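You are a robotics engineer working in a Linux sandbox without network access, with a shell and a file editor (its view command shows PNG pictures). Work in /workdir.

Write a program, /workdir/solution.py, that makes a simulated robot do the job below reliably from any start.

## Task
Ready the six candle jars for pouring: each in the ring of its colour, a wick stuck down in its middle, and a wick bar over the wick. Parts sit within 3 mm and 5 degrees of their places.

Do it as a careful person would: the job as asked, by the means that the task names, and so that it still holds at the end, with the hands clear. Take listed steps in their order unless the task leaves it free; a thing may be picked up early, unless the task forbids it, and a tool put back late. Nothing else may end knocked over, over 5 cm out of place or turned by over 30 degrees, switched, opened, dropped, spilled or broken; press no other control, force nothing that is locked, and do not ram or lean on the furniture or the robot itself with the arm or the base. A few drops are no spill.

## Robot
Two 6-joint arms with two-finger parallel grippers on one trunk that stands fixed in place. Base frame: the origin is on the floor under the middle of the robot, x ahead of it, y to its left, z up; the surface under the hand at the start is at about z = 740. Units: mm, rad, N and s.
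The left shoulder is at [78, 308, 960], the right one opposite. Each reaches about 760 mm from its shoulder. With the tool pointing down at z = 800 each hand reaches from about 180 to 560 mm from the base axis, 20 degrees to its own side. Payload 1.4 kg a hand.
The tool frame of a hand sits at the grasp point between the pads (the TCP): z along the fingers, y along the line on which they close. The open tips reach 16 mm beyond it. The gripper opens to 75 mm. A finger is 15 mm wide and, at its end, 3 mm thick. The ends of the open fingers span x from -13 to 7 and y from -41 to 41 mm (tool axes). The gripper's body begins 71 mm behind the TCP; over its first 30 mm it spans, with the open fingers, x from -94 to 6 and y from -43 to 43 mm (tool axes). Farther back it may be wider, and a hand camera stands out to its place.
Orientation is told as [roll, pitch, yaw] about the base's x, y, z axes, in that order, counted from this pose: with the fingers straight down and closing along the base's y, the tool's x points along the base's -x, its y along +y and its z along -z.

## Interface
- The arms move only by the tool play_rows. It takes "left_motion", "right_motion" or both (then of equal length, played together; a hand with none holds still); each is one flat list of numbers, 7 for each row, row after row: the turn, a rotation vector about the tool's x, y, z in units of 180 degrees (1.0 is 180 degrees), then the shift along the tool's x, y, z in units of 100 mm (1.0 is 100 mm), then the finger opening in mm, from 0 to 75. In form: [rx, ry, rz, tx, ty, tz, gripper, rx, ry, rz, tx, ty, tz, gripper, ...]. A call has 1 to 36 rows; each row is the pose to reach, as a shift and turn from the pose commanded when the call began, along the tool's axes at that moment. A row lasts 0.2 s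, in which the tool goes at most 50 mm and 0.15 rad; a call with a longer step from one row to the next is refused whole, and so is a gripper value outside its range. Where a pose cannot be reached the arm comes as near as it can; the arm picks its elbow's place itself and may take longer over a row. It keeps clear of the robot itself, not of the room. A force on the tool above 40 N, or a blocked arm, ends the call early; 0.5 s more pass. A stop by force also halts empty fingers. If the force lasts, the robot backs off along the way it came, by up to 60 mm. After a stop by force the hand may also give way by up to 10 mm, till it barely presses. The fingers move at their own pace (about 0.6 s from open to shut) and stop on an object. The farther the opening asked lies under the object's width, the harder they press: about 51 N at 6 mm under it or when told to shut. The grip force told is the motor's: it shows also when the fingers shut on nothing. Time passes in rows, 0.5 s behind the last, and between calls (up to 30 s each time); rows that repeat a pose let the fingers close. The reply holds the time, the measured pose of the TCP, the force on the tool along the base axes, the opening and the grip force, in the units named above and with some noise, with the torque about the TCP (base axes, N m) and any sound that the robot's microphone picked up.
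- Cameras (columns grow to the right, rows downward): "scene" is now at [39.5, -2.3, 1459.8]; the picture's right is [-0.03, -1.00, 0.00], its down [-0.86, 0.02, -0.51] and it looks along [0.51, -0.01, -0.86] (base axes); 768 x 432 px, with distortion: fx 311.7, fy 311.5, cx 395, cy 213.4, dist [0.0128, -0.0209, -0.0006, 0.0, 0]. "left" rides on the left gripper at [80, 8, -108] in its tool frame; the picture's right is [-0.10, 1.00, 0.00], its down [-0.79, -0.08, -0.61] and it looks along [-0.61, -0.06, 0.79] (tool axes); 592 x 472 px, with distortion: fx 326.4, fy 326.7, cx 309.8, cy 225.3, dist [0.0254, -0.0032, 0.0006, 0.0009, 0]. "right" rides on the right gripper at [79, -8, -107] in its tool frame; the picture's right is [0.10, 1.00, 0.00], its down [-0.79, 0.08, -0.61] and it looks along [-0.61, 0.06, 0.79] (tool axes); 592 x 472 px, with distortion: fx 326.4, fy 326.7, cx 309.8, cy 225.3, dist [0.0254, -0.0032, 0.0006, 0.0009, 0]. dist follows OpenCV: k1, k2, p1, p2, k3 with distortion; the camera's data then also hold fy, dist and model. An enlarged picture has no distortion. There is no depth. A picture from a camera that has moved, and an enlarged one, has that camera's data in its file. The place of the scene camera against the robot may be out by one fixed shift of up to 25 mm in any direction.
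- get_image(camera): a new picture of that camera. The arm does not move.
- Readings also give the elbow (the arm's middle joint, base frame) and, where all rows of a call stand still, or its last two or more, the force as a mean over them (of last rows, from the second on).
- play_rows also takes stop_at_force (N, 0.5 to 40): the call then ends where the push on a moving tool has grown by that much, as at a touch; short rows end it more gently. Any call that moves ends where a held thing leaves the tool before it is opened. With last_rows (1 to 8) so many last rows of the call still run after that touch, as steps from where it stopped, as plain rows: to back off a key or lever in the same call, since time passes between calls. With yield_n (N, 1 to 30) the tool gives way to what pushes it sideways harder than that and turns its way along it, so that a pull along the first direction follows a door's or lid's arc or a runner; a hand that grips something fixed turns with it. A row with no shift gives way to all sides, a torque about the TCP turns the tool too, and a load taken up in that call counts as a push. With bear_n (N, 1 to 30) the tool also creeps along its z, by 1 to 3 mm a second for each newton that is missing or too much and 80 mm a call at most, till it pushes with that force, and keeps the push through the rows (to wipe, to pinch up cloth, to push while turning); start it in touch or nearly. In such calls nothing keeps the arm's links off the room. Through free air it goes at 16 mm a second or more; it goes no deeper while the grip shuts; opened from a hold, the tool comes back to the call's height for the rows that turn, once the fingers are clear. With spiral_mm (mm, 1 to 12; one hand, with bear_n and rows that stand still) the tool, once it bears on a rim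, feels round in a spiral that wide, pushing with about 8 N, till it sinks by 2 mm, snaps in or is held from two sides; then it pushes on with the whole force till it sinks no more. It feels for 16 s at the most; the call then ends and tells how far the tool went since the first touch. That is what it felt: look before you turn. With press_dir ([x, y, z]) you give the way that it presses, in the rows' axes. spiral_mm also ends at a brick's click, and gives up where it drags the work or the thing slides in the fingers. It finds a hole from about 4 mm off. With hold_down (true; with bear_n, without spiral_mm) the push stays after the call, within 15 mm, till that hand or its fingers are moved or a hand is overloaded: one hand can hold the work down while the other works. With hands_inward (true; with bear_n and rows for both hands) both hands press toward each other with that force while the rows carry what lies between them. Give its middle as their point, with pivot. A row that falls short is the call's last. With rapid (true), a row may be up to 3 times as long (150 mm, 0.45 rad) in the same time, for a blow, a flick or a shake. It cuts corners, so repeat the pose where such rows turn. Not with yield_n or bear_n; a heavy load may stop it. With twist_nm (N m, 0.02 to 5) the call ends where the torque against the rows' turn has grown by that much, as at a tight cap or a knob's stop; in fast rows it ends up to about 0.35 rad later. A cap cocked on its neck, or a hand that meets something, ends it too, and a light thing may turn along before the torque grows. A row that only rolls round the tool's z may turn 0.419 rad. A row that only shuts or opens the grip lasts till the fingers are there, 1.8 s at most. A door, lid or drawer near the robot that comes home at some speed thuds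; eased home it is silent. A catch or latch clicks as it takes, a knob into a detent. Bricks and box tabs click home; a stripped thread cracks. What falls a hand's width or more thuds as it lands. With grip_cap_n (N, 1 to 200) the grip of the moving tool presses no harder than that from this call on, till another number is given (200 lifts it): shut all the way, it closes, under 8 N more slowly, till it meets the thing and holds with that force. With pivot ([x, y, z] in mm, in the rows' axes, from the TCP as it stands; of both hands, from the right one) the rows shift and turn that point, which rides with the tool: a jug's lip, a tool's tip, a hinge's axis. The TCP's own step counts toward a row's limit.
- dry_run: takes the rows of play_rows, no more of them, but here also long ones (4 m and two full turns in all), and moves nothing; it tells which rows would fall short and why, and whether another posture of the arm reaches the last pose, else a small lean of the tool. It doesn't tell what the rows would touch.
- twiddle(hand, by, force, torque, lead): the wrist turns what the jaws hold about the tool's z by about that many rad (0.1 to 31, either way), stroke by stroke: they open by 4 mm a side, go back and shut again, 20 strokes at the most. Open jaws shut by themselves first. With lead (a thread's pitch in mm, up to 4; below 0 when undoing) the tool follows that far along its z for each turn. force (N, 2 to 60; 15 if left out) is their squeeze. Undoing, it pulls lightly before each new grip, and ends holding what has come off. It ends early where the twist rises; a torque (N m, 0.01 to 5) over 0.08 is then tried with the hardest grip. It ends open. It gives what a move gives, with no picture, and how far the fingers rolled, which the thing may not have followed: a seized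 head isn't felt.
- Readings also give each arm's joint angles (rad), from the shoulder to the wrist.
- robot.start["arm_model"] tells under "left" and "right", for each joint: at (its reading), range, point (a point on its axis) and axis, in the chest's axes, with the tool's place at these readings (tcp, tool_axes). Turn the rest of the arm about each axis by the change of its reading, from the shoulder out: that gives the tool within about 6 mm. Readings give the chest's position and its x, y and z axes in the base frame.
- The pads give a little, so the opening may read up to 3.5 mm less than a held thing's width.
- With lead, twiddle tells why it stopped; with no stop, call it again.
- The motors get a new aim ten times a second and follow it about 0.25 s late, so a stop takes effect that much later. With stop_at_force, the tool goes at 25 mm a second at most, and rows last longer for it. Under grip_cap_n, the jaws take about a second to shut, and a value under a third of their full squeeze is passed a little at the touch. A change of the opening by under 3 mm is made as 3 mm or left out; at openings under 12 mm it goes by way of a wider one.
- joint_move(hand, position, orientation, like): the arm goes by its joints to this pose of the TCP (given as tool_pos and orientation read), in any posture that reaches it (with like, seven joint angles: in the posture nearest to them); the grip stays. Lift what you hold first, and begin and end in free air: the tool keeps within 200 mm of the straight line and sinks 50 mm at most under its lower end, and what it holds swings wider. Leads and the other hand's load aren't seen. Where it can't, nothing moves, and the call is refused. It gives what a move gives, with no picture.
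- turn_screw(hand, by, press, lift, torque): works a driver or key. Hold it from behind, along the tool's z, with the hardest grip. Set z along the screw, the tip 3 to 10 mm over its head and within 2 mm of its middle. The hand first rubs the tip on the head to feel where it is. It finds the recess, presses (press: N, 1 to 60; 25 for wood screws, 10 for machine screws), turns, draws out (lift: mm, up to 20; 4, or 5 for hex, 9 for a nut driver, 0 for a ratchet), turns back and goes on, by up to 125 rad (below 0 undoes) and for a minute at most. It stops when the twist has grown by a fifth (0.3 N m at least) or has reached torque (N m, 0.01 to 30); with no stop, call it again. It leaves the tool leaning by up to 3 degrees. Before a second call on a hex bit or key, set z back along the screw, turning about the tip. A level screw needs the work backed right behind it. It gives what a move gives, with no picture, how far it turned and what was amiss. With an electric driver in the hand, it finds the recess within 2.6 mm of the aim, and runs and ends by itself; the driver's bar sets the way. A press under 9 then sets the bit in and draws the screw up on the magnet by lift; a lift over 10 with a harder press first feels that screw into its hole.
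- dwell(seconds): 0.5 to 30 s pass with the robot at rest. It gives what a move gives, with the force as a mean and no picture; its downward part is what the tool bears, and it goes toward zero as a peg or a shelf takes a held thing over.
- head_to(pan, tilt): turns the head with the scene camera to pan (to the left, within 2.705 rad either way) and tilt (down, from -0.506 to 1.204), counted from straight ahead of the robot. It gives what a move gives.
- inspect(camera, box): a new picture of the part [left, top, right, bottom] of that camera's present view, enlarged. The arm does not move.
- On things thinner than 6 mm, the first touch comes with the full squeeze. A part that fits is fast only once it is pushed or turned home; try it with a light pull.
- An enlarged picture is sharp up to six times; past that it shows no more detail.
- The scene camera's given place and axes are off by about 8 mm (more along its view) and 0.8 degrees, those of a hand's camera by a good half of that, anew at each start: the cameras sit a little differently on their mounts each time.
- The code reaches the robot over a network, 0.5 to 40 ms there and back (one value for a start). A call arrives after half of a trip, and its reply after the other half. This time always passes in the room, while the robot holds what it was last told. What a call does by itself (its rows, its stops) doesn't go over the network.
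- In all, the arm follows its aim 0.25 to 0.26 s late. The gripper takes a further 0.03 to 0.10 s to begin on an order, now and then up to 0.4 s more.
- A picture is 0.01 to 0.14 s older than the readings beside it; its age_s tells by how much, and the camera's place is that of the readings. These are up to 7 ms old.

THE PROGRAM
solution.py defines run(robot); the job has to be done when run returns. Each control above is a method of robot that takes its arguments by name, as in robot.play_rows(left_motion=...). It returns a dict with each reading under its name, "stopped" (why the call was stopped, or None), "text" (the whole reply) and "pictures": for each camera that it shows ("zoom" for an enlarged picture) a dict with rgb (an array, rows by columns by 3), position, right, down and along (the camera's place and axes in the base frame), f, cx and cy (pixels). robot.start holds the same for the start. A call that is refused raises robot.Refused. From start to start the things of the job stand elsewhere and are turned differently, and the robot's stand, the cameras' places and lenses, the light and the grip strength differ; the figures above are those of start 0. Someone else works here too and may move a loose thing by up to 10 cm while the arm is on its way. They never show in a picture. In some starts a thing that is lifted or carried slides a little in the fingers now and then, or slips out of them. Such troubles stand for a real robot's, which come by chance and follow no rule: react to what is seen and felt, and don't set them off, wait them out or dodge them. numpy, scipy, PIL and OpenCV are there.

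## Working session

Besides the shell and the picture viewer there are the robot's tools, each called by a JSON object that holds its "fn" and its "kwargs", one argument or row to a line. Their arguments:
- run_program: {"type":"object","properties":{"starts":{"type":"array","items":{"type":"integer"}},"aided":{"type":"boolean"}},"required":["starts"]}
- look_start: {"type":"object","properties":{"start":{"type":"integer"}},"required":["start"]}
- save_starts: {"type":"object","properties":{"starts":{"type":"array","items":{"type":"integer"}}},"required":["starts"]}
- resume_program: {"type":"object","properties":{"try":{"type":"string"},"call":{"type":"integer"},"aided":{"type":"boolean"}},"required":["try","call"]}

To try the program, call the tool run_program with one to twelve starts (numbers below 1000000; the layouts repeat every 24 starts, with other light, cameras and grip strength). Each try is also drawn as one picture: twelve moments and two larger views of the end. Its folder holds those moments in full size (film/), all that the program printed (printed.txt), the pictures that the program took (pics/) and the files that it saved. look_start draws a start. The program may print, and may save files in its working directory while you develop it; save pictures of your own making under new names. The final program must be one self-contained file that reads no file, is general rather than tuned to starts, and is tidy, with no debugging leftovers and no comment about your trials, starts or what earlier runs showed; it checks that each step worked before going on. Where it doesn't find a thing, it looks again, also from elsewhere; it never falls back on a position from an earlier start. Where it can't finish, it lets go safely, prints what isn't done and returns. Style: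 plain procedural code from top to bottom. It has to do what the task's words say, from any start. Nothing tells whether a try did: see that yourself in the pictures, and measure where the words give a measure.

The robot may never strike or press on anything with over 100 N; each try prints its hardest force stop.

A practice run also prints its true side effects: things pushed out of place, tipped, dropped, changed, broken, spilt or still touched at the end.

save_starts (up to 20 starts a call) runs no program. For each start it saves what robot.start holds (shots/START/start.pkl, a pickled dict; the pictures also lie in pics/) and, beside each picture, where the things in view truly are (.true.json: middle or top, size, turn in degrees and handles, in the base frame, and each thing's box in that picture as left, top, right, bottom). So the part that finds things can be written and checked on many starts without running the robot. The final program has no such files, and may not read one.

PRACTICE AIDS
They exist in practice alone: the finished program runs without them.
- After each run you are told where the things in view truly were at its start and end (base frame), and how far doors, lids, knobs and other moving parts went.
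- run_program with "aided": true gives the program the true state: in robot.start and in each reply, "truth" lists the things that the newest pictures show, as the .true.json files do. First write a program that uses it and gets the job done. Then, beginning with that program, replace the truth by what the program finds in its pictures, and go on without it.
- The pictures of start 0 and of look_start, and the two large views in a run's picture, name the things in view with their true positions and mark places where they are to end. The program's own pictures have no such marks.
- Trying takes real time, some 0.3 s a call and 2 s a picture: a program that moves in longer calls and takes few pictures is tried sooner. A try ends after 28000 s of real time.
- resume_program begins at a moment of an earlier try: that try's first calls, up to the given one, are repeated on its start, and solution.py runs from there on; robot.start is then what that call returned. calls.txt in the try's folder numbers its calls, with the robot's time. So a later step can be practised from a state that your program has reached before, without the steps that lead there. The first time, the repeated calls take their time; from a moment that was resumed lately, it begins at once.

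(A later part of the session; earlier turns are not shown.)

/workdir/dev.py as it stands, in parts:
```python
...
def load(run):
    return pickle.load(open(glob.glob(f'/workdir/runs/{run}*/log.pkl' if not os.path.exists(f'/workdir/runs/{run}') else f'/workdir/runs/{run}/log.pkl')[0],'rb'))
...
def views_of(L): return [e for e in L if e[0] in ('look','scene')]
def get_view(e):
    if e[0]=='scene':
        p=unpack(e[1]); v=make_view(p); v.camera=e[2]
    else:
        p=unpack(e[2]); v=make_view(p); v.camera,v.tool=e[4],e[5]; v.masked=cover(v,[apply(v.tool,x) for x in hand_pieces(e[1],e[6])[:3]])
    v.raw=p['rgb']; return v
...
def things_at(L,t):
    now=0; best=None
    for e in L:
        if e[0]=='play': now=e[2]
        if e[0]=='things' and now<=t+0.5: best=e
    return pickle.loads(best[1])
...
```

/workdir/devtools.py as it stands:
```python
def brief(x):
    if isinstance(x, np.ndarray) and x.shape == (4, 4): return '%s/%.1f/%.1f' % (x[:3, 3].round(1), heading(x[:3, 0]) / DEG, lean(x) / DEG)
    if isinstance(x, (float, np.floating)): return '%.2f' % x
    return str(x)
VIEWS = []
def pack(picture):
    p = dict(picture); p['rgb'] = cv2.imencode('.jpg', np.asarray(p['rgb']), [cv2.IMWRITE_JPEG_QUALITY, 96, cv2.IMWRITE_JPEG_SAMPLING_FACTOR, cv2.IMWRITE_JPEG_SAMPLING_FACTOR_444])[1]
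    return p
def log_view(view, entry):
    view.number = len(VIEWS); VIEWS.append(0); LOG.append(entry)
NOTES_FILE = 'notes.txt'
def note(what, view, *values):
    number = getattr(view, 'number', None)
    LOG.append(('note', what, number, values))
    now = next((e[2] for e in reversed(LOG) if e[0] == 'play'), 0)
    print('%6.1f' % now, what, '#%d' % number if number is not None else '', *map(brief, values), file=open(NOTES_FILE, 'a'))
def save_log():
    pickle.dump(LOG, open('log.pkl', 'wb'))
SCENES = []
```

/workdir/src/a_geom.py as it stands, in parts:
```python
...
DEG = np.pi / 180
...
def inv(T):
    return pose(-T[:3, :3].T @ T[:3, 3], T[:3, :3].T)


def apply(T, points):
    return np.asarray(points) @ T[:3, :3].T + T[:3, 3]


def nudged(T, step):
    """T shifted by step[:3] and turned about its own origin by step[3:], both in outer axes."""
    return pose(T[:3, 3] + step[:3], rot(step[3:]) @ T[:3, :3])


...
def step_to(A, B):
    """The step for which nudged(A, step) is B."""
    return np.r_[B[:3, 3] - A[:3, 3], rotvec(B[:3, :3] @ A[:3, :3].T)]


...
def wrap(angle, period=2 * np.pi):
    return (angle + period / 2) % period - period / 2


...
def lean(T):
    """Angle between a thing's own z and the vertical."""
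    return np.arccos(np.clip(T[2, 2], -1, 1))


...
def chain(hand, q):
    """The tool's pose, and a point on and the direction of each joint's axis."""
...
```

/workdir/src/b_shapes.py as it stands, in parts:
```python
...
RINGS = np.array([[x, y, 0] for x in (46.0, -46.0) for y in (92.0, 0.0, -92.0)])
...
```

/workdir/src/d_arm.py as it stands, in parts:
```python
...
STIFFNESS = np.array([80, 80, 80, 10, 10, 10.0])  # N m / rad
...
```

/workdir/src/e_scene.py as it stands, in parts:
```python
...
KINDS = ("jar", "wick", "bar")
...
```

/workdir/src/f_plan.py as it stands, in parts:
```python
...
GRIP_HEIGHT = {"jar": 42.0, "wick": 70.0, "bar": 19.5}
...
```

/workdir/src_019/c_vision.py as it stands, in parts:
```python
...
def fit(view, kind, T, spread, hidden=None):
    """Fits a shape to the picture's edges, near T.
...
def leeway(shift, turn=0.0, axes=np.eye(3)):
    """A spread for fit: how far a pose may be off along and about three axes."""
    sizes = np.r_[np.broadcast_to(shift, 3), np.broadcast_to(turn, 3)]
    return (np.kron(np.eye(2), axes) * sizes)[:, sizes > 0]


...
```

```bash
cd /workdir && cat > acc.py <<'EOF'
from dev import *
NAME={'candle jar':'jar','tabbed wick':'wick','wick bar':'bar'}
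def final(L):
    E=[e for e in L if e[0]=='end truth']
    if not E: return None
    board=things_at(L,1e9)[1]; R=apply(board,RINGS); T=E[0][1]; out={}
    J=np.array([t['centre'][:2] for t in T if t['name']=='candle jar' and t['centre'][2]==782 or t['centre'][2]==783])
    best=min(((np.sum(np.minimum(4,np.linalg.norm(J[:,None]-(R[:,:2]+j-r),axis=2).min(1))),tuple(j-r)) for j in J for r in R[:,:2] if np.linalg.norm(j-r)<45))
    off=np.array(best[1]); D=J[:,None]-(R[:,:2]+off); near=np.linalg.norm(D,axis=2)<5
    C=(J[np.where(near)[0]]-(RINGS[np.where(near)[1],:2])).mean(0); R=RINGS[:,:2]+C
    for t in T:
        d=np.array(t['centre'][:2])-R; k=np.argmin(np.linalg.norm(d,axis=1))
        if np.linalg.norm(d[k])<15: out[NAME[t['name']],k]=np.r_[d[k],t['centre'][2]-{'jar':782,'wick':802,'bar':815}[NAME[t['name']]],wrap((t['yaw']-90)*DEG,np.pi)/DEG*(t['name']=='wick bar'),t['tilt']]
    return out
def measures(L):
    V=views_of(L); M={}
    for e in L:
        if e[0]=='note' and e[1]=='MOVE' and e[3][2] is not None: M[e[3][0],e[3][2]]=dict(hand=[],scene=[],late=[])
        if e[0]=='note' and e[1]=='measure' and (e[3][0],e[3][1]) in M:
            k,r=e[3][:2]; m=M[k,r]; src='scene' if V[e[2]][0]=='scene' else 'hand'
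            if src=='scene' and k=='wick' and ('bar',r) in M: src='late'
            m[src].append(np.r_[e[3][3],e[3][4],e[3][5]])
    return M
if __name__=='__main__':
    rows={}
    for run in sorted(x.split('/')[1] for a in sys.argv[1:] for x in glob.glob('runs/%s_*/log.pkl'%a)):
        L=load(run); F=final(L); M=measures(L)
        if not F: continue
        s=''
        for k in KINDS:
            v=[(r,F[k,r]) for r in range(6) if (k,r) in F]
            rel=[np.linalg.norm(f[:2]-F['jar',r][:2]) for r,f in v if ('jar',r) in F]
            if v: s+=' %s n%d abs%.1f rel%.1f z%d turn%d tilt%d |'%(k,len(v),max(np.linalg.norm(f[:2]) for r,f in v),max(rel),max(abs(f[2]) for r,f in v),max(abs(f[3]) for r,f in v),max(f[4] for r,f in v))
            for r,f in v:
                rows.setdefault((k,'true'),[]).append(f[:2])
                for src in ('hand','scene','late'):
                    m=M.get((k,r),{}).get(src)
                    if m: rows.setdefault((k,src),[]).append((m[0] if src=='hand' else np.median(m,0))[:2]-f[:2])
        print(run,s)
    for k in sorted(rows):
        a=np.array(rows[k]); print(k,len(a),'mean',a.mean(0),'sd',a.std(0),'max',np.sort(np.linalg.norm(a,axis=1))[-3:])
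EOF
python3 acc.py 020; python3 - <<'EOF'
from dev import *
rows={0:[],1:[]}
for run in [x.split('/')[1] for x in glob.glob('runs/020_*/log.pkl')]:
    L=load(run)
    for i,e in enumerate(L):
        if e[0]=='note' and e[1] in('pick','held') and L[i-1][0]=='look' and L[i-2][0]=='play' and L[i-2][2]-[x for x in L[:i-2] if x[0]=='play'][-1][2]>3:
            p=L[i-2]; T,o,ax=chain(p[1],p[4]); J=np.cross(ax,T[:3,3]-o)[:,2]/1000/STIFFNESS
            rows[int(e[1]=='held' and e[3][0]=='jar')].append(np.r_[(p[4]-p[3])[1:4],-J[1:4]]*1e3)
a,b=np.array(rows[0]),np.array(rows[1]); print(len(a),len(b),a.mean(0),b.mean(0),a.std(0),'W',(b.mean(0)-a.mean(0))[:3]/b.mean(0)[3:])
EOF
```

```text
020_start2  jar n6 abs1.3 rel0.0 z0 turn0 tilt0 | wick n4 abs2.0 rel2.0 z0 turn0 tilt1 | bar n4 abs1.2 rel2.2 z2 turn1 tilt6 |
020_start20  jar n6 abs1.3 rel0.0 z0 turn0 tilt0 | wick n5 abs13.0 rel13.0 z3 turn0 tilt38 | bar n3 abs3.4 rel2.2 z0 turn1 tilt0 |
020_start25  jar n6 abs1.3 rel0.0 z0 turn0 tilt0 | wick n5 abs2.1 rel2.2 z0 turn0 tilt0 | bar n5 abs1.2 rel2.2 z0 turn1 tilt0 |
020_start27  jar n6 abs0.8 rel0.0 z0 turn0 tilt0 | wick n5 abs1.4 rel1.4 z0 turn0 tilt0 | bar n5 abs1.8 rel1.4 z0 turn1 tilt0 |
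020_start4  jar n6 abs1.0 rel0.0 z0 turn0 tilt0 | wick n5 abs1.3 rel1.4 z0 turn0 tilt0 | bar n5 abs2.8 rel3.0 z0 turn1 tilt0 |
020_start6  jar n5 abs1.3 rel0.0 z0 turn0 tilt0 | wick n4 abs2.3 rel2.2 z0 turn0 tilt0 |
('bar', 'hand') 22 mean [-0.1   0.45] sd [0.61 0.64] max [1.74 1.9  2.03]
('bar', 'scene') 22 mean [0.25 0.25] sd [0.65 0.47] max [1.62 1.65 1.74]
('bar', 'true') 22 mean [-0.55 -0.33] sd [1.07 0.65] max [1.84 2.83 3.44]
('jar', 'hand') 35 mean [-0.07  0.08] sd [0.51 0.44] max [0.95 1.06 1.74]
('jar', 'scene') 35 mean [-0.26 -0.05] sd [0.38 0.32] max [0.92 0.97 1.11]
('jar', 'true') 35 mean [-0.  0.] sd [0.58 0.46] max [1.3  1.3  1.34]
('wick', 'hand') 28 mean [0.56 0.51] sd [1.36 2.2 ] max [ 2.3   3.07 12.66]
('wick', 'late') 21 mean [0.7  0.07] sd [1.16 0.47] max [2.78 2.78 3.47]
('wick', 'scene') 26 mean [0.93 0.43] sd [1.36 2.24] max [ 3.03  3.13 12.17]
('wick', 'true') 28 mean [-0.85 -0.64] sd [1.24 2.21] max [ 2.09  2.33 12.98]
255 32 [-14.09   2.15   8.97   5.9    3.7    6.35] [-7.76  4.15 21.37  6.74  4.18  9.95] [ 4.78 10.27  7.05  1.21  0.73  5.92] W [0.94 0.48 1.25]
```

```bash
cd /workdir && cat > t18.py <<'EOF'
from acc import *
kind=sys.argv[1]
for run in sorted(x.split('/')[1] for a in sys.argv[2:] for x in glob.glob('runs/%s_*/log.pkl'%a)):
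    L=load(run); F=final(L); M=measures(L); last={}; cur=None
    for e in L:
        if e[0]!='note': continue
        if e[1]=='MOVE': cur=last[e[3][0],e[3][2]]=dict(mv=e[3])
        elif cur is not None and e[1] in('sunk','aimed','eased'): cur[e[1]]=e[3]
    for (k,r),c in last.items():
        if k==kind and (k,r) in F and 'sunk' in c and M[k,r]['hand']:
            T=c['mv'][6]; m=M[k,r]; sc=np.median(m['scene'],0) if m['scene'] else np.zeros(5)
            f=lambda a:' '.join('%4.1f'%x for x in a)
            print(run[4:],r,c['mv'][3][0],'t%2d r%2d'%(180-lean(T)/DEG,np.arcsin(abs(T[2,1]))/DEG),'sunk',f(c['sunk'][0]),'|true',f(F[k,r][:2]-F['jar',r][:2]*.5),'%d %d'%tuple(F[k,r][3:]),'|hand',f(m['hand'][0]-np.r_[F['jar',r][:2]*.5,0,0,0]),'|scene',f(sc-np.r_[F['jar',r][:2]*.5,0,0,0]))
EOF
python3 t18.py bar 020; python3 - <<'EOF'
from dev import *
for run in sorted(x.split('/')[1] for x in glob.glob('runs/020_*/log.pkl')):
    L=load(run); V=views_of(L); Y={}
    for e in L:
        if e[0]=='note' and e[1]=='held' and e[3][3]>0.7:
            v=V[e[2]]; k=e[3][0]; Y.setdefault((v[1][0],k),[]).append(apply(inv(v[5])@e[3][2],[0,0,GRIP_HEIGHT[k] if k!='bar' else 9])[1])
    print(run,' '.join('%s-%s %.1f±%.1f'%(*k,np.median(y),np.std(y)) for k,y in sorted(Y.items())))
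EOF
```

```text
start2 0 l t25 r 4 sunk  0.0 -0.0 -2.3 |true -0.5 -1.1 0 0 |hand -0.5 -0.2  0.2  0.1  0.2 |scene -0.4 -0.6 -0.3 -0.2  0.5
start2 1 l t46 r 4 sunk  0.3 -0.3  0.8 |true  0.5 -1.6 -1 6 |hand -0.3 -0.7  2.3 -1.1  1.0 |scene  1.3 -1.0  0.3  1.8  2.3
start2 2 r t51 r 4 sunk -0.6 -0.2 -2.3 |true -1.0 -0.1 0 0 |hand -0.4 -0.1 -0.6  0.2  0.1 |scene  0.1 -1.3 -0.3  0.3  0.7
start2 3 l t 5 r 0 sunk -1.2  0.4 -3.2 |true  0.5 -0.1 0 0 |hand -1.4  0.6 -0.2  0.3  0.6 |scene -1.0  0.6 -0.3 -0.1  1.0
start20 0 r t51 r 7 sunk -0.4  0.5 -3.0 |true -2.7 -0.9 1 0 |hand -1.6  0.7 -0.3  1.0  0.1 |scene -1.1 -0.2 -0.8  1.1  0.4
start20 1 r t46 r 4 sunk -0.2 -0.6 -2.7 |true -1.7 -0.9 0 0 |hand -1.2 -0.2 -0.3  0.3  0.0 |scene -0.9 -0.5 -0.5  0.8  0.7
start20 3 r t25 r 0 sunk -0.0  0.3 -2.5 |true -0.7  0.6 0 0 |hand  0.2 -0.9  0.9  0.1  0.6 |scene  0.1  0.2 -0.6  0.7  0.6
start25 0 r t51 r 7 sunk -0.1  0.9 -1.6 |true -0.9  0.5 -1 0 |hand -0.9  0.7 -0.0 -0.5  0.2 |scene -0.9  0.7 -0.5 -1.0  0.7
start25 1 r t46 r 4 sunk  0.0  0.4 -1.8 |true -0.9  0.0 0 0 |hand -0.8  0.2 -0.2 -0.2  0.2 |scene -0.6 -0.1 -0.5 -0.2  0.4
start25 3 r t33 r 0 sunk  1.8  1.7  2.5 |true  1.6 -0.5 1 0 |hand  1.9  0.2 -0.1  1.3  0.1 |scene  1.6 -0.1 -0.3  1.0  0.8
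start25 4 r t33 r 0 sunk -0.4 -0.3 -1.7 |true  0.1  0.0 0 0 |hand  0.2  0.2 -0.3  0.9  0.1 |scene  0.5 -0.1 -0.5  1.0  0.4
start25 5 r t46 r 0 sunk  0.8  0.0 -0.8 |true  0.1  0.0 0 0 |hand  0.1  0.4  0.2 -0.0  0.1 |scene  0.1  0.8 -0.4  0.3  0.8
start27 0 l t40 r 4 sunk -0.7  0.2 -1.9 |true -0.6  0.1 0 0 |hand -1.0  0.2 -0.3 -0.2  0.2 |scene -0.5  0.3 -0.5 -0.5  0.6
start27 2 r t40 r 4 sunk -0.2  0.0 -2.9 |true -0.1 -0.9 0 0 |hand -0.6 -0.5 -0.2 -0.1  0.2 |scene -0.3 -0.7 -0.5  0.4  0.9
start27 3 r t40 r 0 sunk -0.7  0.2 -3.1 |true -0.1 -1.4 0 0 |hand -0.4  0.3 -0.4  0.5  0.4 |scene -0.4 -0.4 -0.5  0.0  0.8
start27 4 r t25 r 0 sunk -0.8 -0.9 -1.4 |true  0.9  1.1 1 0 |hand  0.4  1.6 -0.3  0.7  0.1 |scene  0.4  1.2 -0.4  0.6  0.8
start27 5 r t 5 r 0 sunk -0.5  0.4 -3.2 |true -0.1  0.1 0 0 |hand -0.2  0.2 -0.2  0.1  0.0 |scene  0.1  0.1 -0.5  0.6  0.6
start4 0 l t51 r 7 sunk  0.3 -0.2 -1.4 |true -1.4  0.0 -1 0 |hand -1.1 -0.2 -0.3 -0.7  0.1 |scene -0.2  0.2 -0.6 -0.9  1.1
start4 1 r t51 r10 sunk -2.1 -0.1 -1.4 |true -2.9  0.0 0 0 |hand -3.5  0.6 -0.0 -0.3  0.1 |scene -2.4  0.3 -1.2 -0.2  0.2
start4 3 r t40 r 4 sunk -0.7 -0.1 -2.5 |true -0.9 -0.5 0 0 |hand -1.5  0.1 -0.1  0.1  0.3 |scene -1.2 -0.2 -0.7  0.0  0.3
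start4 4 r t33 r 0 sunk -0.3 -0.2 -2.5 |true -0.9  0.0 0 0 |hand -1.0  0.1  0.0 -0.1  0.1 |scene -0.6 -0.1 -0.7 -0.2  0.4
start4 5 r t51 r 0 sunk -1.1 -0.0 -2.2 |true -0.9 -1.0 0 0 |hand -1.1  0.1 -0.2  0.0  0.2 |scene -0.7 -0.3 -0.4  0.5  1.0
020_start2 l-bar -0.4±0.4 l-jar -1.1±0.3 l-wick -1.6±0.1 r-bar -0.7±0.1 r-wick -0.6±0.1
020_start20 l-bar 0.5±0.0 l-jar -0.1±0.5 r-bar -0.0±0.3 r-jar 0.4±0.1 r-wick 0.4±0.2
020_start25 l-jar -0.3±0.4 l-wick -0.4±0.2 r-bar 0.3±0.2 r-jar -0.2±0.2 r-wick 0.3±0.2
020_start27 l-bar -0.8±0.2 l-jar -0.5±0.2 l-wick -0.4±0.0 r-bar 0.0±0.2 r-jar 0.2±0.1 r-wick -0.0±0.2
020_start4 l-bar -0.4±0.1 l-jar 1.0±0.4 l-wick 0.8±0.0 r-bar -0.1±0.2 r-jar 0.1±0.1 r-wick 0.2±0.3
020_start6 l-jar 0.7±0.3 l-wick 1.0±0.0 r-jar 0.0±0.2 r-wick -0.2±0.2
```

```bash
cd /workdir && python3 t18.py wick 020 | cut -c1-105 | sed -e 's/ r 0 / /' -e 's/ 0 0 |hand/|hand/' -e 's/  0.0  0.0  0.0 |/|/'; cat > t19.py <<'EOF'
from acc import *
# bar hypothesis test
for run in sorted(x.split('/')[1] for a in sys.argv[1:] for x in glob.glob('runs/%s_*/log.pkl'%a)):
    L=load(run); F=final(L); V=views_of(L); last={}
    for e in L:
        if e[0]=='note' and e[1]=='MOVE' and e[3][0]=='bar': last[e[3][2]]={}
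        if e[0]=='note' and e[1]=='seat' and e[3][0]=='bar' and e[3][5] in last: last[e[3][5]].setdefault(V[e[2]][0],e)
    for r,d in last.items():
        if ('bar',r) not in F: continue
        s='%s %d true tilt %d'%(run[4:],r,F['bar',r][4])
        for src,e in d.items():
            v=get_view(V[e[2]]); T=e[3][1]
            f=fit(v,'bar',T,leeway((2,2,1.5),np.array((4,0.3,4))*DEG)); st=step_to(T,f.pose)
            s+=' | %s z%4.1f p%4.1f s%.2f'%(src,st[2],st[3]/DEG,f.support)
            s+=' H '+' '.join('%.2f'%fit(v,'bar',nudged(T,np.r_[0,0,2*abs(h),h*4.8*DEG,0,0]),leeway((2,2,0.2),np.array((0,0,3))*DEG)).support for h in (0,1,-1))
        print(s)
EOF
python3 t19.py 020
```

```text
start2 0 l t25 sunk  0.1  0.1  0.9 |true -1.5 -0.1|hand -1.1  0.2|scene -1.5  0.
start2 1 l t33 sunk -0.6 -0.7  0.6 |true -1.5 -0.6 0 1 |hand -1.6 -0.8|scene -0.1 -0.
start2 2 l t40 sunk  0.6 -0.9  0.2 |true -1.0 -0.1|hand  0.5 -1.1|scene  0.0 -0.
start2 3 l t33 sunk  0.6 -0.3 -0.4 |true  0.5 -1.1|hand -0.9 -0.0|scene -0.8  0.
start20 0 r t40 sunk  0.7 -0.0  1.2 |true  0.3  0.1 0 1 |hand  1.8  0.7|scene  0.7 -0
start20 1 r t33 sunk  0.2 -0.1  0.3 |true -1.7  0.1|hand -1.1 -0.2|scene -0.0 -0
start20 2 r t25 sunk -0.1 -0.6 -0.0 |true -5.2 -11.9 0 38 |hand  0.1 -0.4|scene -0.6 
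start20 3 r t25 sunk  0.6  0.3  0.3 |true -0.7  0.6|hand -0.9  0.3|scene  1.8  0
start20 5 r t 5 sunk -0.0 -0.1  0.3 |true -0.2  0.1|hand  0.4 -0.0|scene  0.2 -0
start25 0 l t46 sunk -0.1 -1.0 -0.1 |true -1.9 -0.5|hand -1.4  0.0|scene  0.0  0
start25 1 r t33 sunk -0.4  0.5 -0.4 |true -1.9  0.0|hand -0.7 -0.2|scene  0.2 -0
start25 2 r t25 sunk  0.6  0.6  2.9 |true -1.9 -1.0|hand  0.0  0.2|scene -0.7 -0
start25 3 r t33 sunk  0.8  0.7 -0.5 |true -0.4 -0.5|hand -0.3 -0.9|scene  2.0 -0
start25 4 r t25 sunk  0.2  0.6 -0.4 |true -0.9  0.0|hand  1.0  1.0|scene  2.1 -0
start27 0 l t33 sunk  0.5 -0.5  0.7 |true -0.6  0.1|hand -0.8  0.1|scene -1.0  0
start27 1 r t40 sunk  0.8  0.4  0.3 |true -1.1 -0.9|hand -0.4 -0.5|scene -0.5 -0
start27 2 r t25 sunk  0.5  0.5  0.0 |true -1.1  0.1|hand -0.7 -0.3|scene -0.8 -0
start27 4 r t25 sunk  0.6  1.0  0.0 |true -1.1  0.1|hand  0.8  1.1|scene  0.1 -0
start27 5 r t15 sunk  0.5  0.5 -0.8 |true -0.1 -0.9|hand  0.0 -0.5|scene -0.3 -0
start4 0 l t40 sunk  0.6 -0.8  0.6 |true  0.6 -1.0|hand  0.4 -0.7|scene  0.6 -0.
start4 1 r t40 sunk  0.4  0.4  0.6 |true -0.9  0.0|hand -1.9  0.3|scene -0.9  0.
start4 2 r t40 sunk  0.7  0.8  0.4 |true -0.9  0.5|hand -0.9 -0.3|scene -0.4 -0.
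start4 4 r t25 sunk  1.0  0.6  1.4 |true -0.9  0.0|hand -1.5  0.4|scene -0.4  0.
start4 5 r t15 sunk  0.8 -0.4  0.0 |true  0.1  0.0|hand -0.0  0.1|scene -0.5 -0.
start6 0 l t46 sunk  0.2 -0.7  0.1 |true  0.0 -0.1|hand -0.2 -1.1|scene -0.4 -1.
start6 1 r t40 sunk  0.6  0.3  0.1 |true  1.5 -0.1|hand -0.2 -0.4|scene  1.4  0.
start6 2 r t33 sunk  1.0  0.3  0.8 |true  0.0 -0.1|hand -0.1 -0.7|scene -0.2 -0.
start6 4 r t25 sunk  0.7 -0.1 -0.6 |true -2.0 -1.1|hand  0.9 -0.2|scene  1.1 -1.
start2 0 true tilt 0 | look z 0.2 p-0.2 s0.91 H 0.98 0.84 0.87 | scene z-0.5 p-0.6 s0.89 H 0.88 0.80 0.79
start2 1 true tilt 6 | look z 2.7 p-2.4 s0.79 H 0.69 0.72 0.74 | scene z 0.3 p 2.2 s0.69 H 0.67 0.70 0.77
start2 2 true tilt 0 | look z-0.6 p-0.0 s0.88 H 0.85 0.60 0.49 | scene z-0.4 p 0.4 s0.93 H 0.92 0.89 0.90
start2 3 true tilt 0 | look z-0.7 p-0.3 s0.94 H 0.94 0.85 0.84 | scene z-0.0 p-1.0 s0.89 H 0.89 0.80 0.79
start20 0 true tilt 0 | look z-0.4 p 0.1 s0.90 H 0.90 0.48 0.53 | scene z-1.5 p 0.8 s0.97 H 0.96 0.91 0.92
start20 1 true tilt 0 | look z-0.3 p-0.0 s0.85 H 0.83 0.55 0.47 | scene z-0.6 p 0.9 s0.91 H 0.91 0.87 0.88
start20 3 true tilt 0 | look z 1.0 p-0.3 s0.86 H 0.90 0.76 0.81 | scene z-1.2 p 0.9 s0.95 H 0.94 0.92 0.95
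start25 0 true tilt 0 | look z-0.0 p-0.2 s0.92 H 0.92 0.69 0.64 | scene z-1.3 p 2.0 s0.91 H 0.87 0.84 0.85
start25 1 true tilt 0 | look z-0.2 p-0.1 s0.96 H 0.96 0.79 0.61 | scene z-1.0 p-0.2 s0.90 H 0.90 0.86 0.85
start25 3 true tilt 0 | look z-0.1 p-0.1 s0.93 H 0.93 0.74 0.82 | scene z-0.2 p-1.7 s0.90 H 0.91 0.90 0.86
start25 4 true tilt 0 | look z-0.4 p-0.0 s0.96 H 0.94 0.76 0.74 | scene z-0.7 p 0.8 s0.94 H 0.94 0.90 0.91
start25 5 true tilt 0 | look z 0.2 p-0.1 s0.97 H 0.97 0.75 0.78 | scene z-0.6 p 1.1 s0.90 H 0.91 0.89 0.87
start27 0 true tilt 0 | look z-0.6 p 0.3 s0.91 H 0.89 0.74 0.62 | scene z-0.9 p 0.0 s0.90 H 0.89 0.86 0.84
start27 2 true tilt 0 | look z-0.3 p-0.2 s0.94 H 0.94 0.69 0.66 | scene z-1.3 p-0.7 s0.91 H 0.88 0.82 0.83
start27 3 true tilt 0 | look z-0.4 p 0.3 s0.94 H 0.93 0.72 0.66 | scene z-0.8 p-1.0 s0.87 H 0.88 0.86 0.84
start27 4 true tilt 0 | look z-0.4 p 0.2 s0.98 H 0.98 0.88 0.80 | scene z-0.9 p 0.0 s0.97 H 0.97 0.93 0.89
start27 5 true tilt 0 | look z-0.2 p-0.0 s0.87 H 0.87 0.81 0.84 | scene z-0.6 p 1.4 s0.91 H 0.91 0.91 0.89
start4 0 true tilt 0 | look z-0.3 p 0.0 s0.84 H 0.83 0.51 0.57 | scene z-0.9 p-0.3 s0.95 H 0.95 0.91 0.91
start4 1 true tilt 0 | look z 0.0 p-0.1 s0.89 H 0.89 0.60 0.52 | scene z-2.1 p-0.6 s0.95 H 0.93 0.87 0.91
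start4 3 true tilt 0 | look z-0.1 p-0.3 s0.85 H 0.90 0.67 0.63 | scene z-1.3 p-0.9 s0.97 H 0.97 0.93 0.91
start4 4 true tilt 0 | look z 0.1 p 0.0 s0.93 H 0.93 0.79 0.83 | scene z-1.3 p-1.1 s0.93 H 0.93 0.88 0.91
start4 5 true tilt 0 | look z-0.2 p-0.0 s0.92 H 0.90 0.58 0.51 | scene z-0.4 p 0.9 s0.88 H 0.89 0.80 0.83
```

```bash
cd /workdir && wc -l src/*.py && cat src/a_geom.py src/b_shapes.py
```

```text
  159 src/a_geom.py
  174 src/b_shapes.py
  172 src/c_vision.py
  257 src/d_arm.py
  336 src/e_scene.py
  204 src/f_plan.py
  244 src/g_hands.py
  142 src/h_job.py
 1688 total
"""Ready six candle jars: jars into their rings, wicks into the jars, bars over the wicks.

Units are mm, rad and N. A pose is a 4 x 4 matrix. The world is the robot's base frame, tied to
the ring board: both arms and the scene camera are calibrated against its rings.
"""
from collections import Counter
from functools import lru_cache
from types import SimpleNamespace

import cv2
import numpy as np
from scipy.optimize import least_squares
from scipy.spatial import ConvexHull
from scipy.spatial.transform import Rotation

# ---------------------------------------------------------------- geometry

DEG = np.pi / 180
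EZ = np.array([0.0, 0.0, 1.0])


def rx(a):
    c, s = np.cos(a), np.sin(a)
    return np.array([[1, 0, 0], [0, c, -s], [0, s, c]])


def ry(a):
    c, s = np.cos(a), np.sin(a)
    return np.array([[c, 0, s], [0, 1, 0], [-s, 0, c]])


def rz(a):
    c, s = np.cos(a), np.sin(a)
    return np.array([[c, -s, 0], [s, c, 0], [0, 0, 1]])


def rot(vector):
    return cv2.Rodrigues(np.asarray(vector, float))[0]


def rotvec(R):
    return Rotation.from_matrix(R).as_rotvec()


def pose(p=(0, 0, 0), R=np.eye(3)):
    T = np.eye(4)
    T[:3, :3], T[:3, 3] = R, p
    return T


def inv(T):
    return pose(-T[:3, :3].T @ T[:3, 3], T[:3, :3].T)


def apply(T, points):
    return np.asarray(points) @ T[:3, :3].T + T[:3, 3]


def nudged(T, step):
    """T shifted by step[:3] and turned about its own origin by step[3:], both in outer axes."""
    return pose(T[:3, 3] + step[:3], rot(step[3:]) @ T[:3, :3])


def shifted(T, shift):
    return pose(T[:3, 3] + shift, T[:3, :3])


def step_to(A, B):
    """The step for which nudged(A, step) is B."""
    return np.r_[B[:3, 3] - A[:3, 3], rotvec(B[:3, :3] @ A[:3, :3].T)]


def unit(v):
    return v / (np.linalg.norm(v, axis=-1, keepdims=True) + 1e-12)


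def wrap(angle, period=2 * np.pi):
    return (angle + period / 2) % period - period / 2


def heading(v):
    return np.arctan2(v[1], v[0])


def lean(T):
    """Angle between a thing's own z and the vertical."""
    return np.arccos(np.clip(T[2, 2], -1, 1))


# ---------------------------------------------------------------- the arm's kinematics
# Joints: yaw, shoulder, elbow, wrist pitch, wrist swing, roll. With all at 0 the tool points down.

SIDE = {"left": 1, "right": -1}
DOWN = np.diag([-1.0, 1.0, -1.0])
UPPER_ARM, FOREARM, WRIST = 264.0, np.array([245.0, 0, 60]), 74.0
TO_TCP = np.array([-44, 0, -166.3])
STRAIGHT = -np.arctan2(FOREARM[0], FOREARM[2])
Q_MIN = np.array([-2.5, -1.5, STRAIGHT + 0.12, -3.05, -1.48, -2.01])
Q_MAX = np.array([2.5, 2.0, 1.42, -0.07, 1.48, 2.01])


def shoulder(hand):
    return np.array([60.0, 300.0 * SIDE[hand], 960.0])


def chain(hand, q):
    """The tool's pose, and a point on and the direction of each joint's axis."""
    R0 = rz(q[0])
    R1 = R0 @ ry(q[1])
    R2 = R1 @ ry(q[2])
    R3 = R2 @ ry(q[3])
    R4 = R3 @ rx(q[4])
    R5 = R4 @ rz(q[5])
    points = np.cumsum([shoulder(hand), 20 * R0[:, 0], UPPER_ARM * R1[:, 2], R2 @ FOREARM,
                        -WRIST * R3[:, 2], np.zeros(3)], axis=0)
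    axes = np.array([EZ, R0[:, 1], R0[:, 1], R0[:, 1], R3[:, 0], R4[:, 2]])
    return pose(points[5] + R5 @ TO_TCP, R5 @ DOWN), points, axes


def forward(hand, q):
    return chain(hand, q)[0]


def inverse(hand, T):
    """Joint angles for a tool pose; out of reach, the elbow comes out straight."""
    R = T[:3, :3] @ DOWN
    w = T[:3, 3] - R @ TO_TCP - shoulder(hand)
    yaw = heading(w)
    M = rz(-yaw) @ R
    pitch = np.arctan2(M[0, 2], M[2, 2])
    r = np.hypot(w[0], w[1]) - 20 + WRIST * np.sin(pitch)
    z = w[2] + WRIST * np.cos(pitch)
    fore = np.linalg.norm(FOREARM)
    bend = np.arccos(np.clip((r * r + z * z - UPPER_ARM ** 2 - fore ** 2) / (2 * UPPER_ARM * fore), -1, 1))
    lift = np.arctan2(r, z) - np.arctan2(fore * np.sin(bend), UPPER_ARM + fore * np.cos(bend))
    elbow = bend + STRAIGHT
    return np.array([yaw, lift, elbow, pitch - lift - elbow, -np.arcsin(np.clip(M[1, 2], -1, 1)),
                     np.arctan2(M[1, 0], M[1, 1])])


def within_limits(q, margin=0.0):
    return bool(np.all(q > Q_MIN + margin) and np.all(q < Q_MAX - margin))


def tool_axes(yaw, tilt, roll=0.0):
    """Fingers tilted from straight down toward the heading yaw, the camera on the low side."""
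    return rz(yaw) @ rx(roll) @ ry(-tilt) @ DOWN


def gravity_torque(hand, q):
    """What the arm's own weight loads each joint with, in N m."""
    T, points, axes = chain(hand, q)
    centres = np.vstack([(points[1:4] + points[2:5]) / 2, points[4], apply(T, [-40, 0, -100])])
    mass = np.array([1.47, 0.98, 0.47, 0.4, 0.6])
    carried = np.arange(1, 6) >= np.arange(6)[:, None]
    lever = ((centres - points[:, None]) * (mass * carried)[..., None]).sum(1)
    return -9.81e-3 * (axes[:, 0] * lever[:, 1] - axes[:, 1] * lever[:, 0])


# ---------------------------------------------------------------- shapes
# A part's origin is the middle of its underside, the board's and the card's the middle of its top.

TABLE = 740.0
BOARD_HALF, BOARD_TOP = np.array([95.0, 140.0]), 760.0
CARD_HALF, CARD_TOP = np.array([95.0, 55.0]), 745.0
RINGS = np.array([[x, y, 0] for x in (46.0, -46.0) for y in (92.0, 0.0, -92.0)])
RING_OUTER, POCKET_RADIUS, POCKET_DEPTH = 37.0, 29.0, 8.0
JAR_RADIUS, JAR_BORE, JAR_HEIGHT, JAR_FLOOR = 28.0, 25.0, 60.0, 6.0
TAB_RADIUS, TAB_HEIGHT, WICK_RADIUS, WICK_HEIGHT = 10.0, 1.5, 1.4, 88.0
BAR_HALF, BAR_HEIGHT, BOSS_HALF, BOSS_HEIGHT = np.array([38.0, 8.5]), 14.0, np.array([22.0, 8.5]), 4.0
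SLOT_HALF = np.array([8.0, 3.5])
JAR_FLANK, JAR_FOOT = (26.9, 27.8), 26.0


def circle(radius, z, count):
    a = (np.arange(count) + 0.5) * 2 * np.pi / count
    return np.c_[radius * np.cos(a), radius * np.sin(a), np.full(count, z)]


def prism(radius, low, high, count=16):
    return np.vstack([circle(radius, low, count), circle(radius, high, count)])


def block(half, low, high):
    return np.array([[x * half[0], y * half[1], z] for x in (-1, 1) for y in (-1, 1) for z in (low, high)])


# The corners of each shape's convex pieces.
PIECES = {
    "jar": [prism(JAR_RADIUS, 0, JAR_HEIGHT, 24)],
    "wick": [prism(TAB_RADIUS, 0, TAB_HEIGHT, 12), prism(WICK_RADIUS, 0, WICK_HEIGHT, 4)],
    "bar": [block(BAR_HALF, BOSS_HEIGHT, BAR_HEIGHT), block(BOSS_HALF, 0, BOSS_HEIGHT)],
}


def hand_pieces(hand, width):
    """Both fingers, the gripper's body, its motor, the camera's stalk and the camera, in tool axes."""
    profile = [(6, 16, 2.5), (-3, 15, 2.5), (6, 0, 5), (-18, 0, 5), (6, -64, 26), (-60, -44, 12), (-80, -64, 12)]
    fingers = [np.array([[x, side * (width / 2 + t), z] for x, z, thick in profile for t in (0, thick)])
               for side in (-1, 1)]
    y = 8 * SIDE[hand]
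    camera = np.array([[x, y + t, z] for x, z in ((100, -124), (86, -106), (66, -120), (84, -138)) for t in (-14, 14)])
    return fingers + [block((50, 43), -95, -58) + [-44, 0, 0], prism(30, -190, -93, 8) + [-44, 0, 0],
                      block((45, 10), -132, -116) + [30, y, 0], camera]


def skin(pieces, spacing):
    """Points all over the faces of convex pieces."""
    points = []
    for corners in pieces:
        for a, b, c in corners[ConvexHull(corners).simplices]:
            count = int(max(np.linalg.norm([b - a, c - a, c - b], axis=1)) / spacing) + 1
            i, j = np.triu_indices(count + 1)
            points.append(a + np.outer(count - j, b - a) / count + np.outer(i, c - a) / count)
    points = np.vstack(list(pieces) + points)
    return points[np.unique(np.round(points / spacing), axis=0, return_index=True)[1]]


@lru_cache(None)
def part_skin(kind):
    return skin(PIECES[kind], 5.0)


@lru_cache(None)
def hand_skin(hand, width):
    """Points on the fingers, and on the rest of the hand."""
    pieces = hand_pieces(hand, width)
    return skin(pieces[:2], 4.0), skin(pieces[2:], 6.0)


def round_edge(radius, z, up, outward, eye, count):
    """Points and tangents of the circle between a flat face (up: +-1) and a round one (outward: +-1)."""
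    points, radial = circle(radius, z, count), circle(1, 0, count)
    view = unit(eye - points)
    seen = (up * view[:, 2] > 0.03) | ((outward > 0) & ((radial * view).sum(1) > 0.1))
    return points[seen], np.cross(EZ, radial)[seen]


def straight_edge(a, b, spacing=3.0):
    count = max(3, int(np.linalg.norm(b - a) / spacing))
    return a + np.outer((np.arange(count) + 1) / (count + 1), b - a), np.tile(unit(b - a), (count, 1))


def flanks(radii, low, high, eye, spacing=3.0):
    """The two lines along which a round body stands out against its background."""
    spread = np.arccos(min(1.0, radii[1] / np.hypot(eye[0], eye[1])))
    sides = [rz(heading(eye) + side * spread)[:, 0] for side in (-1, 1)]
    return [straight_edge(radii[0] * side + low * EZ, radii[1] * side + high * EZ, spacing) for side in sides]


def wick_tip(eye):
    """The rounded upper end of a wick."""
    centre = (WICK_HEIGHT - WICK_RADIUS) * EZ
    across = unit(np.cross(EZ, eye))
    up = unit(np.cross(eye - centre, across))
    a = np.linspace(-0.5, 0.5, 5)[:, None]
    return centre + WICK_RADIUS * (np.cos(a) * up + np.sin(a) * across), np.cos(a) * across - np.sin(a) * up


def block_edges(half, low, high, eye, top_only=False):
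    corners = block(half, low, high)
    facing = [[eye[k] < corners[0, k] - 3, eye[k] > corners[7, k] + 3] for k in range(3)]
    edges = []
    for i in range(8):
        bits = (i >> 2, i >> 1 & 1, i & 1)
        for k in range(3):
            if not bits[k] and any(facing[m][bits[m]] for m in range(3) if m != k):
                if not top_only or (bits[2] and facing[2][1]):
                    edges.append(straight_edge(corners[i], corners[i + (4 >> k)], min(3.0, half[0] / 3)))
    return edges


def outline(kind, eye):
    """Points and tangents of the edges that a shape shows to an eye, all in the shape's own axes."""
    if kind == "jar":
        edges = [round_edge(JAR_RADIUS, JAR_HEIGHT, 1, 1, eye, 48), round_edge(JAR_BORE, JAR_HEIGHT, 1, -1, eye, 48),
                 round_edge(JAR_FOOT, 0, -1, 1, eye, 36)] + flanks(JAR_FLANK, 0, JAR_HEIGHT, eye)
    elif kind == "wick":
        edges = [round_edge(TAB_RADIUS, TAB_HEIGHT / 2, np.sign(eye[2]), 1, eye, 32)]
        edges += flanks((WICK_RADIUS, WICK_RADIUS), 10, WICK_HEIGHT - 2, eye) + [wick_tip(eye)]
    elif kind == "wick end":
        edges = flanks((WICK_RADIUS, WICK_RADIUS), WICK_HEIGHT - 22, WICK_HEIGHT - 2, eye, 1.5) + [wick_tip(eye)]
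    elif kind == "bar":
        edges = block_edges(BAR_HALF, BOSS_HEIGHT, BAR_HEIGHT, eye) + block_edges(SLOT_HALF, 0, BAR_HEIGHT, eye, True)
    elif kind == "card":
        edges = block_edges(CARD_HALF, TABLE - CARD_TOP, 0, eye, True)
    elif kind == "ring":
        edges = [round_edge(RING_OUTER, 0, 1, -1, eye, 48), round_edge(POCKET_RADIUS, 0, 1, -1, eye, 48)]
    else:
        rings = [(middle, outline("ring", eye - middle)) for middle in RINGS]
        edges = [(points[::2] + middle, tangents[::2]) for middle, (points, tangents) in rings]
    return np.vstack([e[0] for e in edges]), np.vstack([e[1] for e in edges])


# Obstacles are upright columns. Their footprint is what lies within thickness of the line that runs
# round a rectangle at the distance radius: a box, a disc or a ring.

def column(T, top, half=(0, 0), thickness=0.0, radius=0.0):
    return [T[0, 3], T[1, 3], heading(T[:3, 0]), half[0], half[1], thickness, radius, top]


def plan_distances(columns, points):
    """Seen from above, how far each point (across) is from each column (down)."""
    x, y, yaw, half_x, half_y, thickness, radius, _ = np.array(columns).T[..., None]
    dx, dy, c, s = points[:, 0] - x, points[:, 1] - y, np.cos(yaw), np.sin(yaw)
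    u, v = np.maximum(np.abs(c * dx + s * dy) - half_x, 0), np.maximum(np.abs(c * dy - s * dx) - half_y, 0)
    return np.maximum(np.abs(np.sqrt(u * u + v * v) - radius) - thickness, 0)


def clearance(columns, points, enough=20.0):
    """The least distance of these points from the columns, up to enough."""
    columns, centre = np.array(columns), points.mean(0)
    spread = np.linalg.norm(points[:, :2] - centre[:2], axis=1).max()
    near = (plan_distances(columns, centre[None])[:, 0] < spread + enough) & (columns[:, -1] > points[:, 2].min() - enough)
    if not near.any():
        return enough
    columns = columns[near]
    points = points[points[:, 2] < columns[:, -1].max() + enough]
    above = np.maximum(points[:, 2] - columns[:, -1:], 0)
    return min(enough, np.sqrt(np.min(plan_distances(columns, points) ** 2 + above ** 2)))


def columns_of(kind, T):
    """A part as obstacles."""
    z = T[2, 3]
    if kind == "jar" and lean(T) < 5 * DEG:
        return [column(T, z + JAR_HEIGHT, thickness=(JAR_RADIUS - JAR_BORE) / 2, radius=(JAR_RADIUS + JAR_BORE) / 2)]
    if kind == "wick" and lean(T) < 5 * DEG:
        return [column(T, z + TAB_HEIGHT, thickness=TAB_RADIUS), column(T, z + WICK_HEIGHT, thickness=WICK_RADIUS)]
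    corners = apply(T, np.vstack(PIECES[kind]))
    centre, size, turn = cv2.minAreaRect(corners[:, :2].astype(np.float32))
    return [column(pose([*centre, 0], rz(turn * DEG)), corners[:, 2].max(), np.array(size) / 2)]
```

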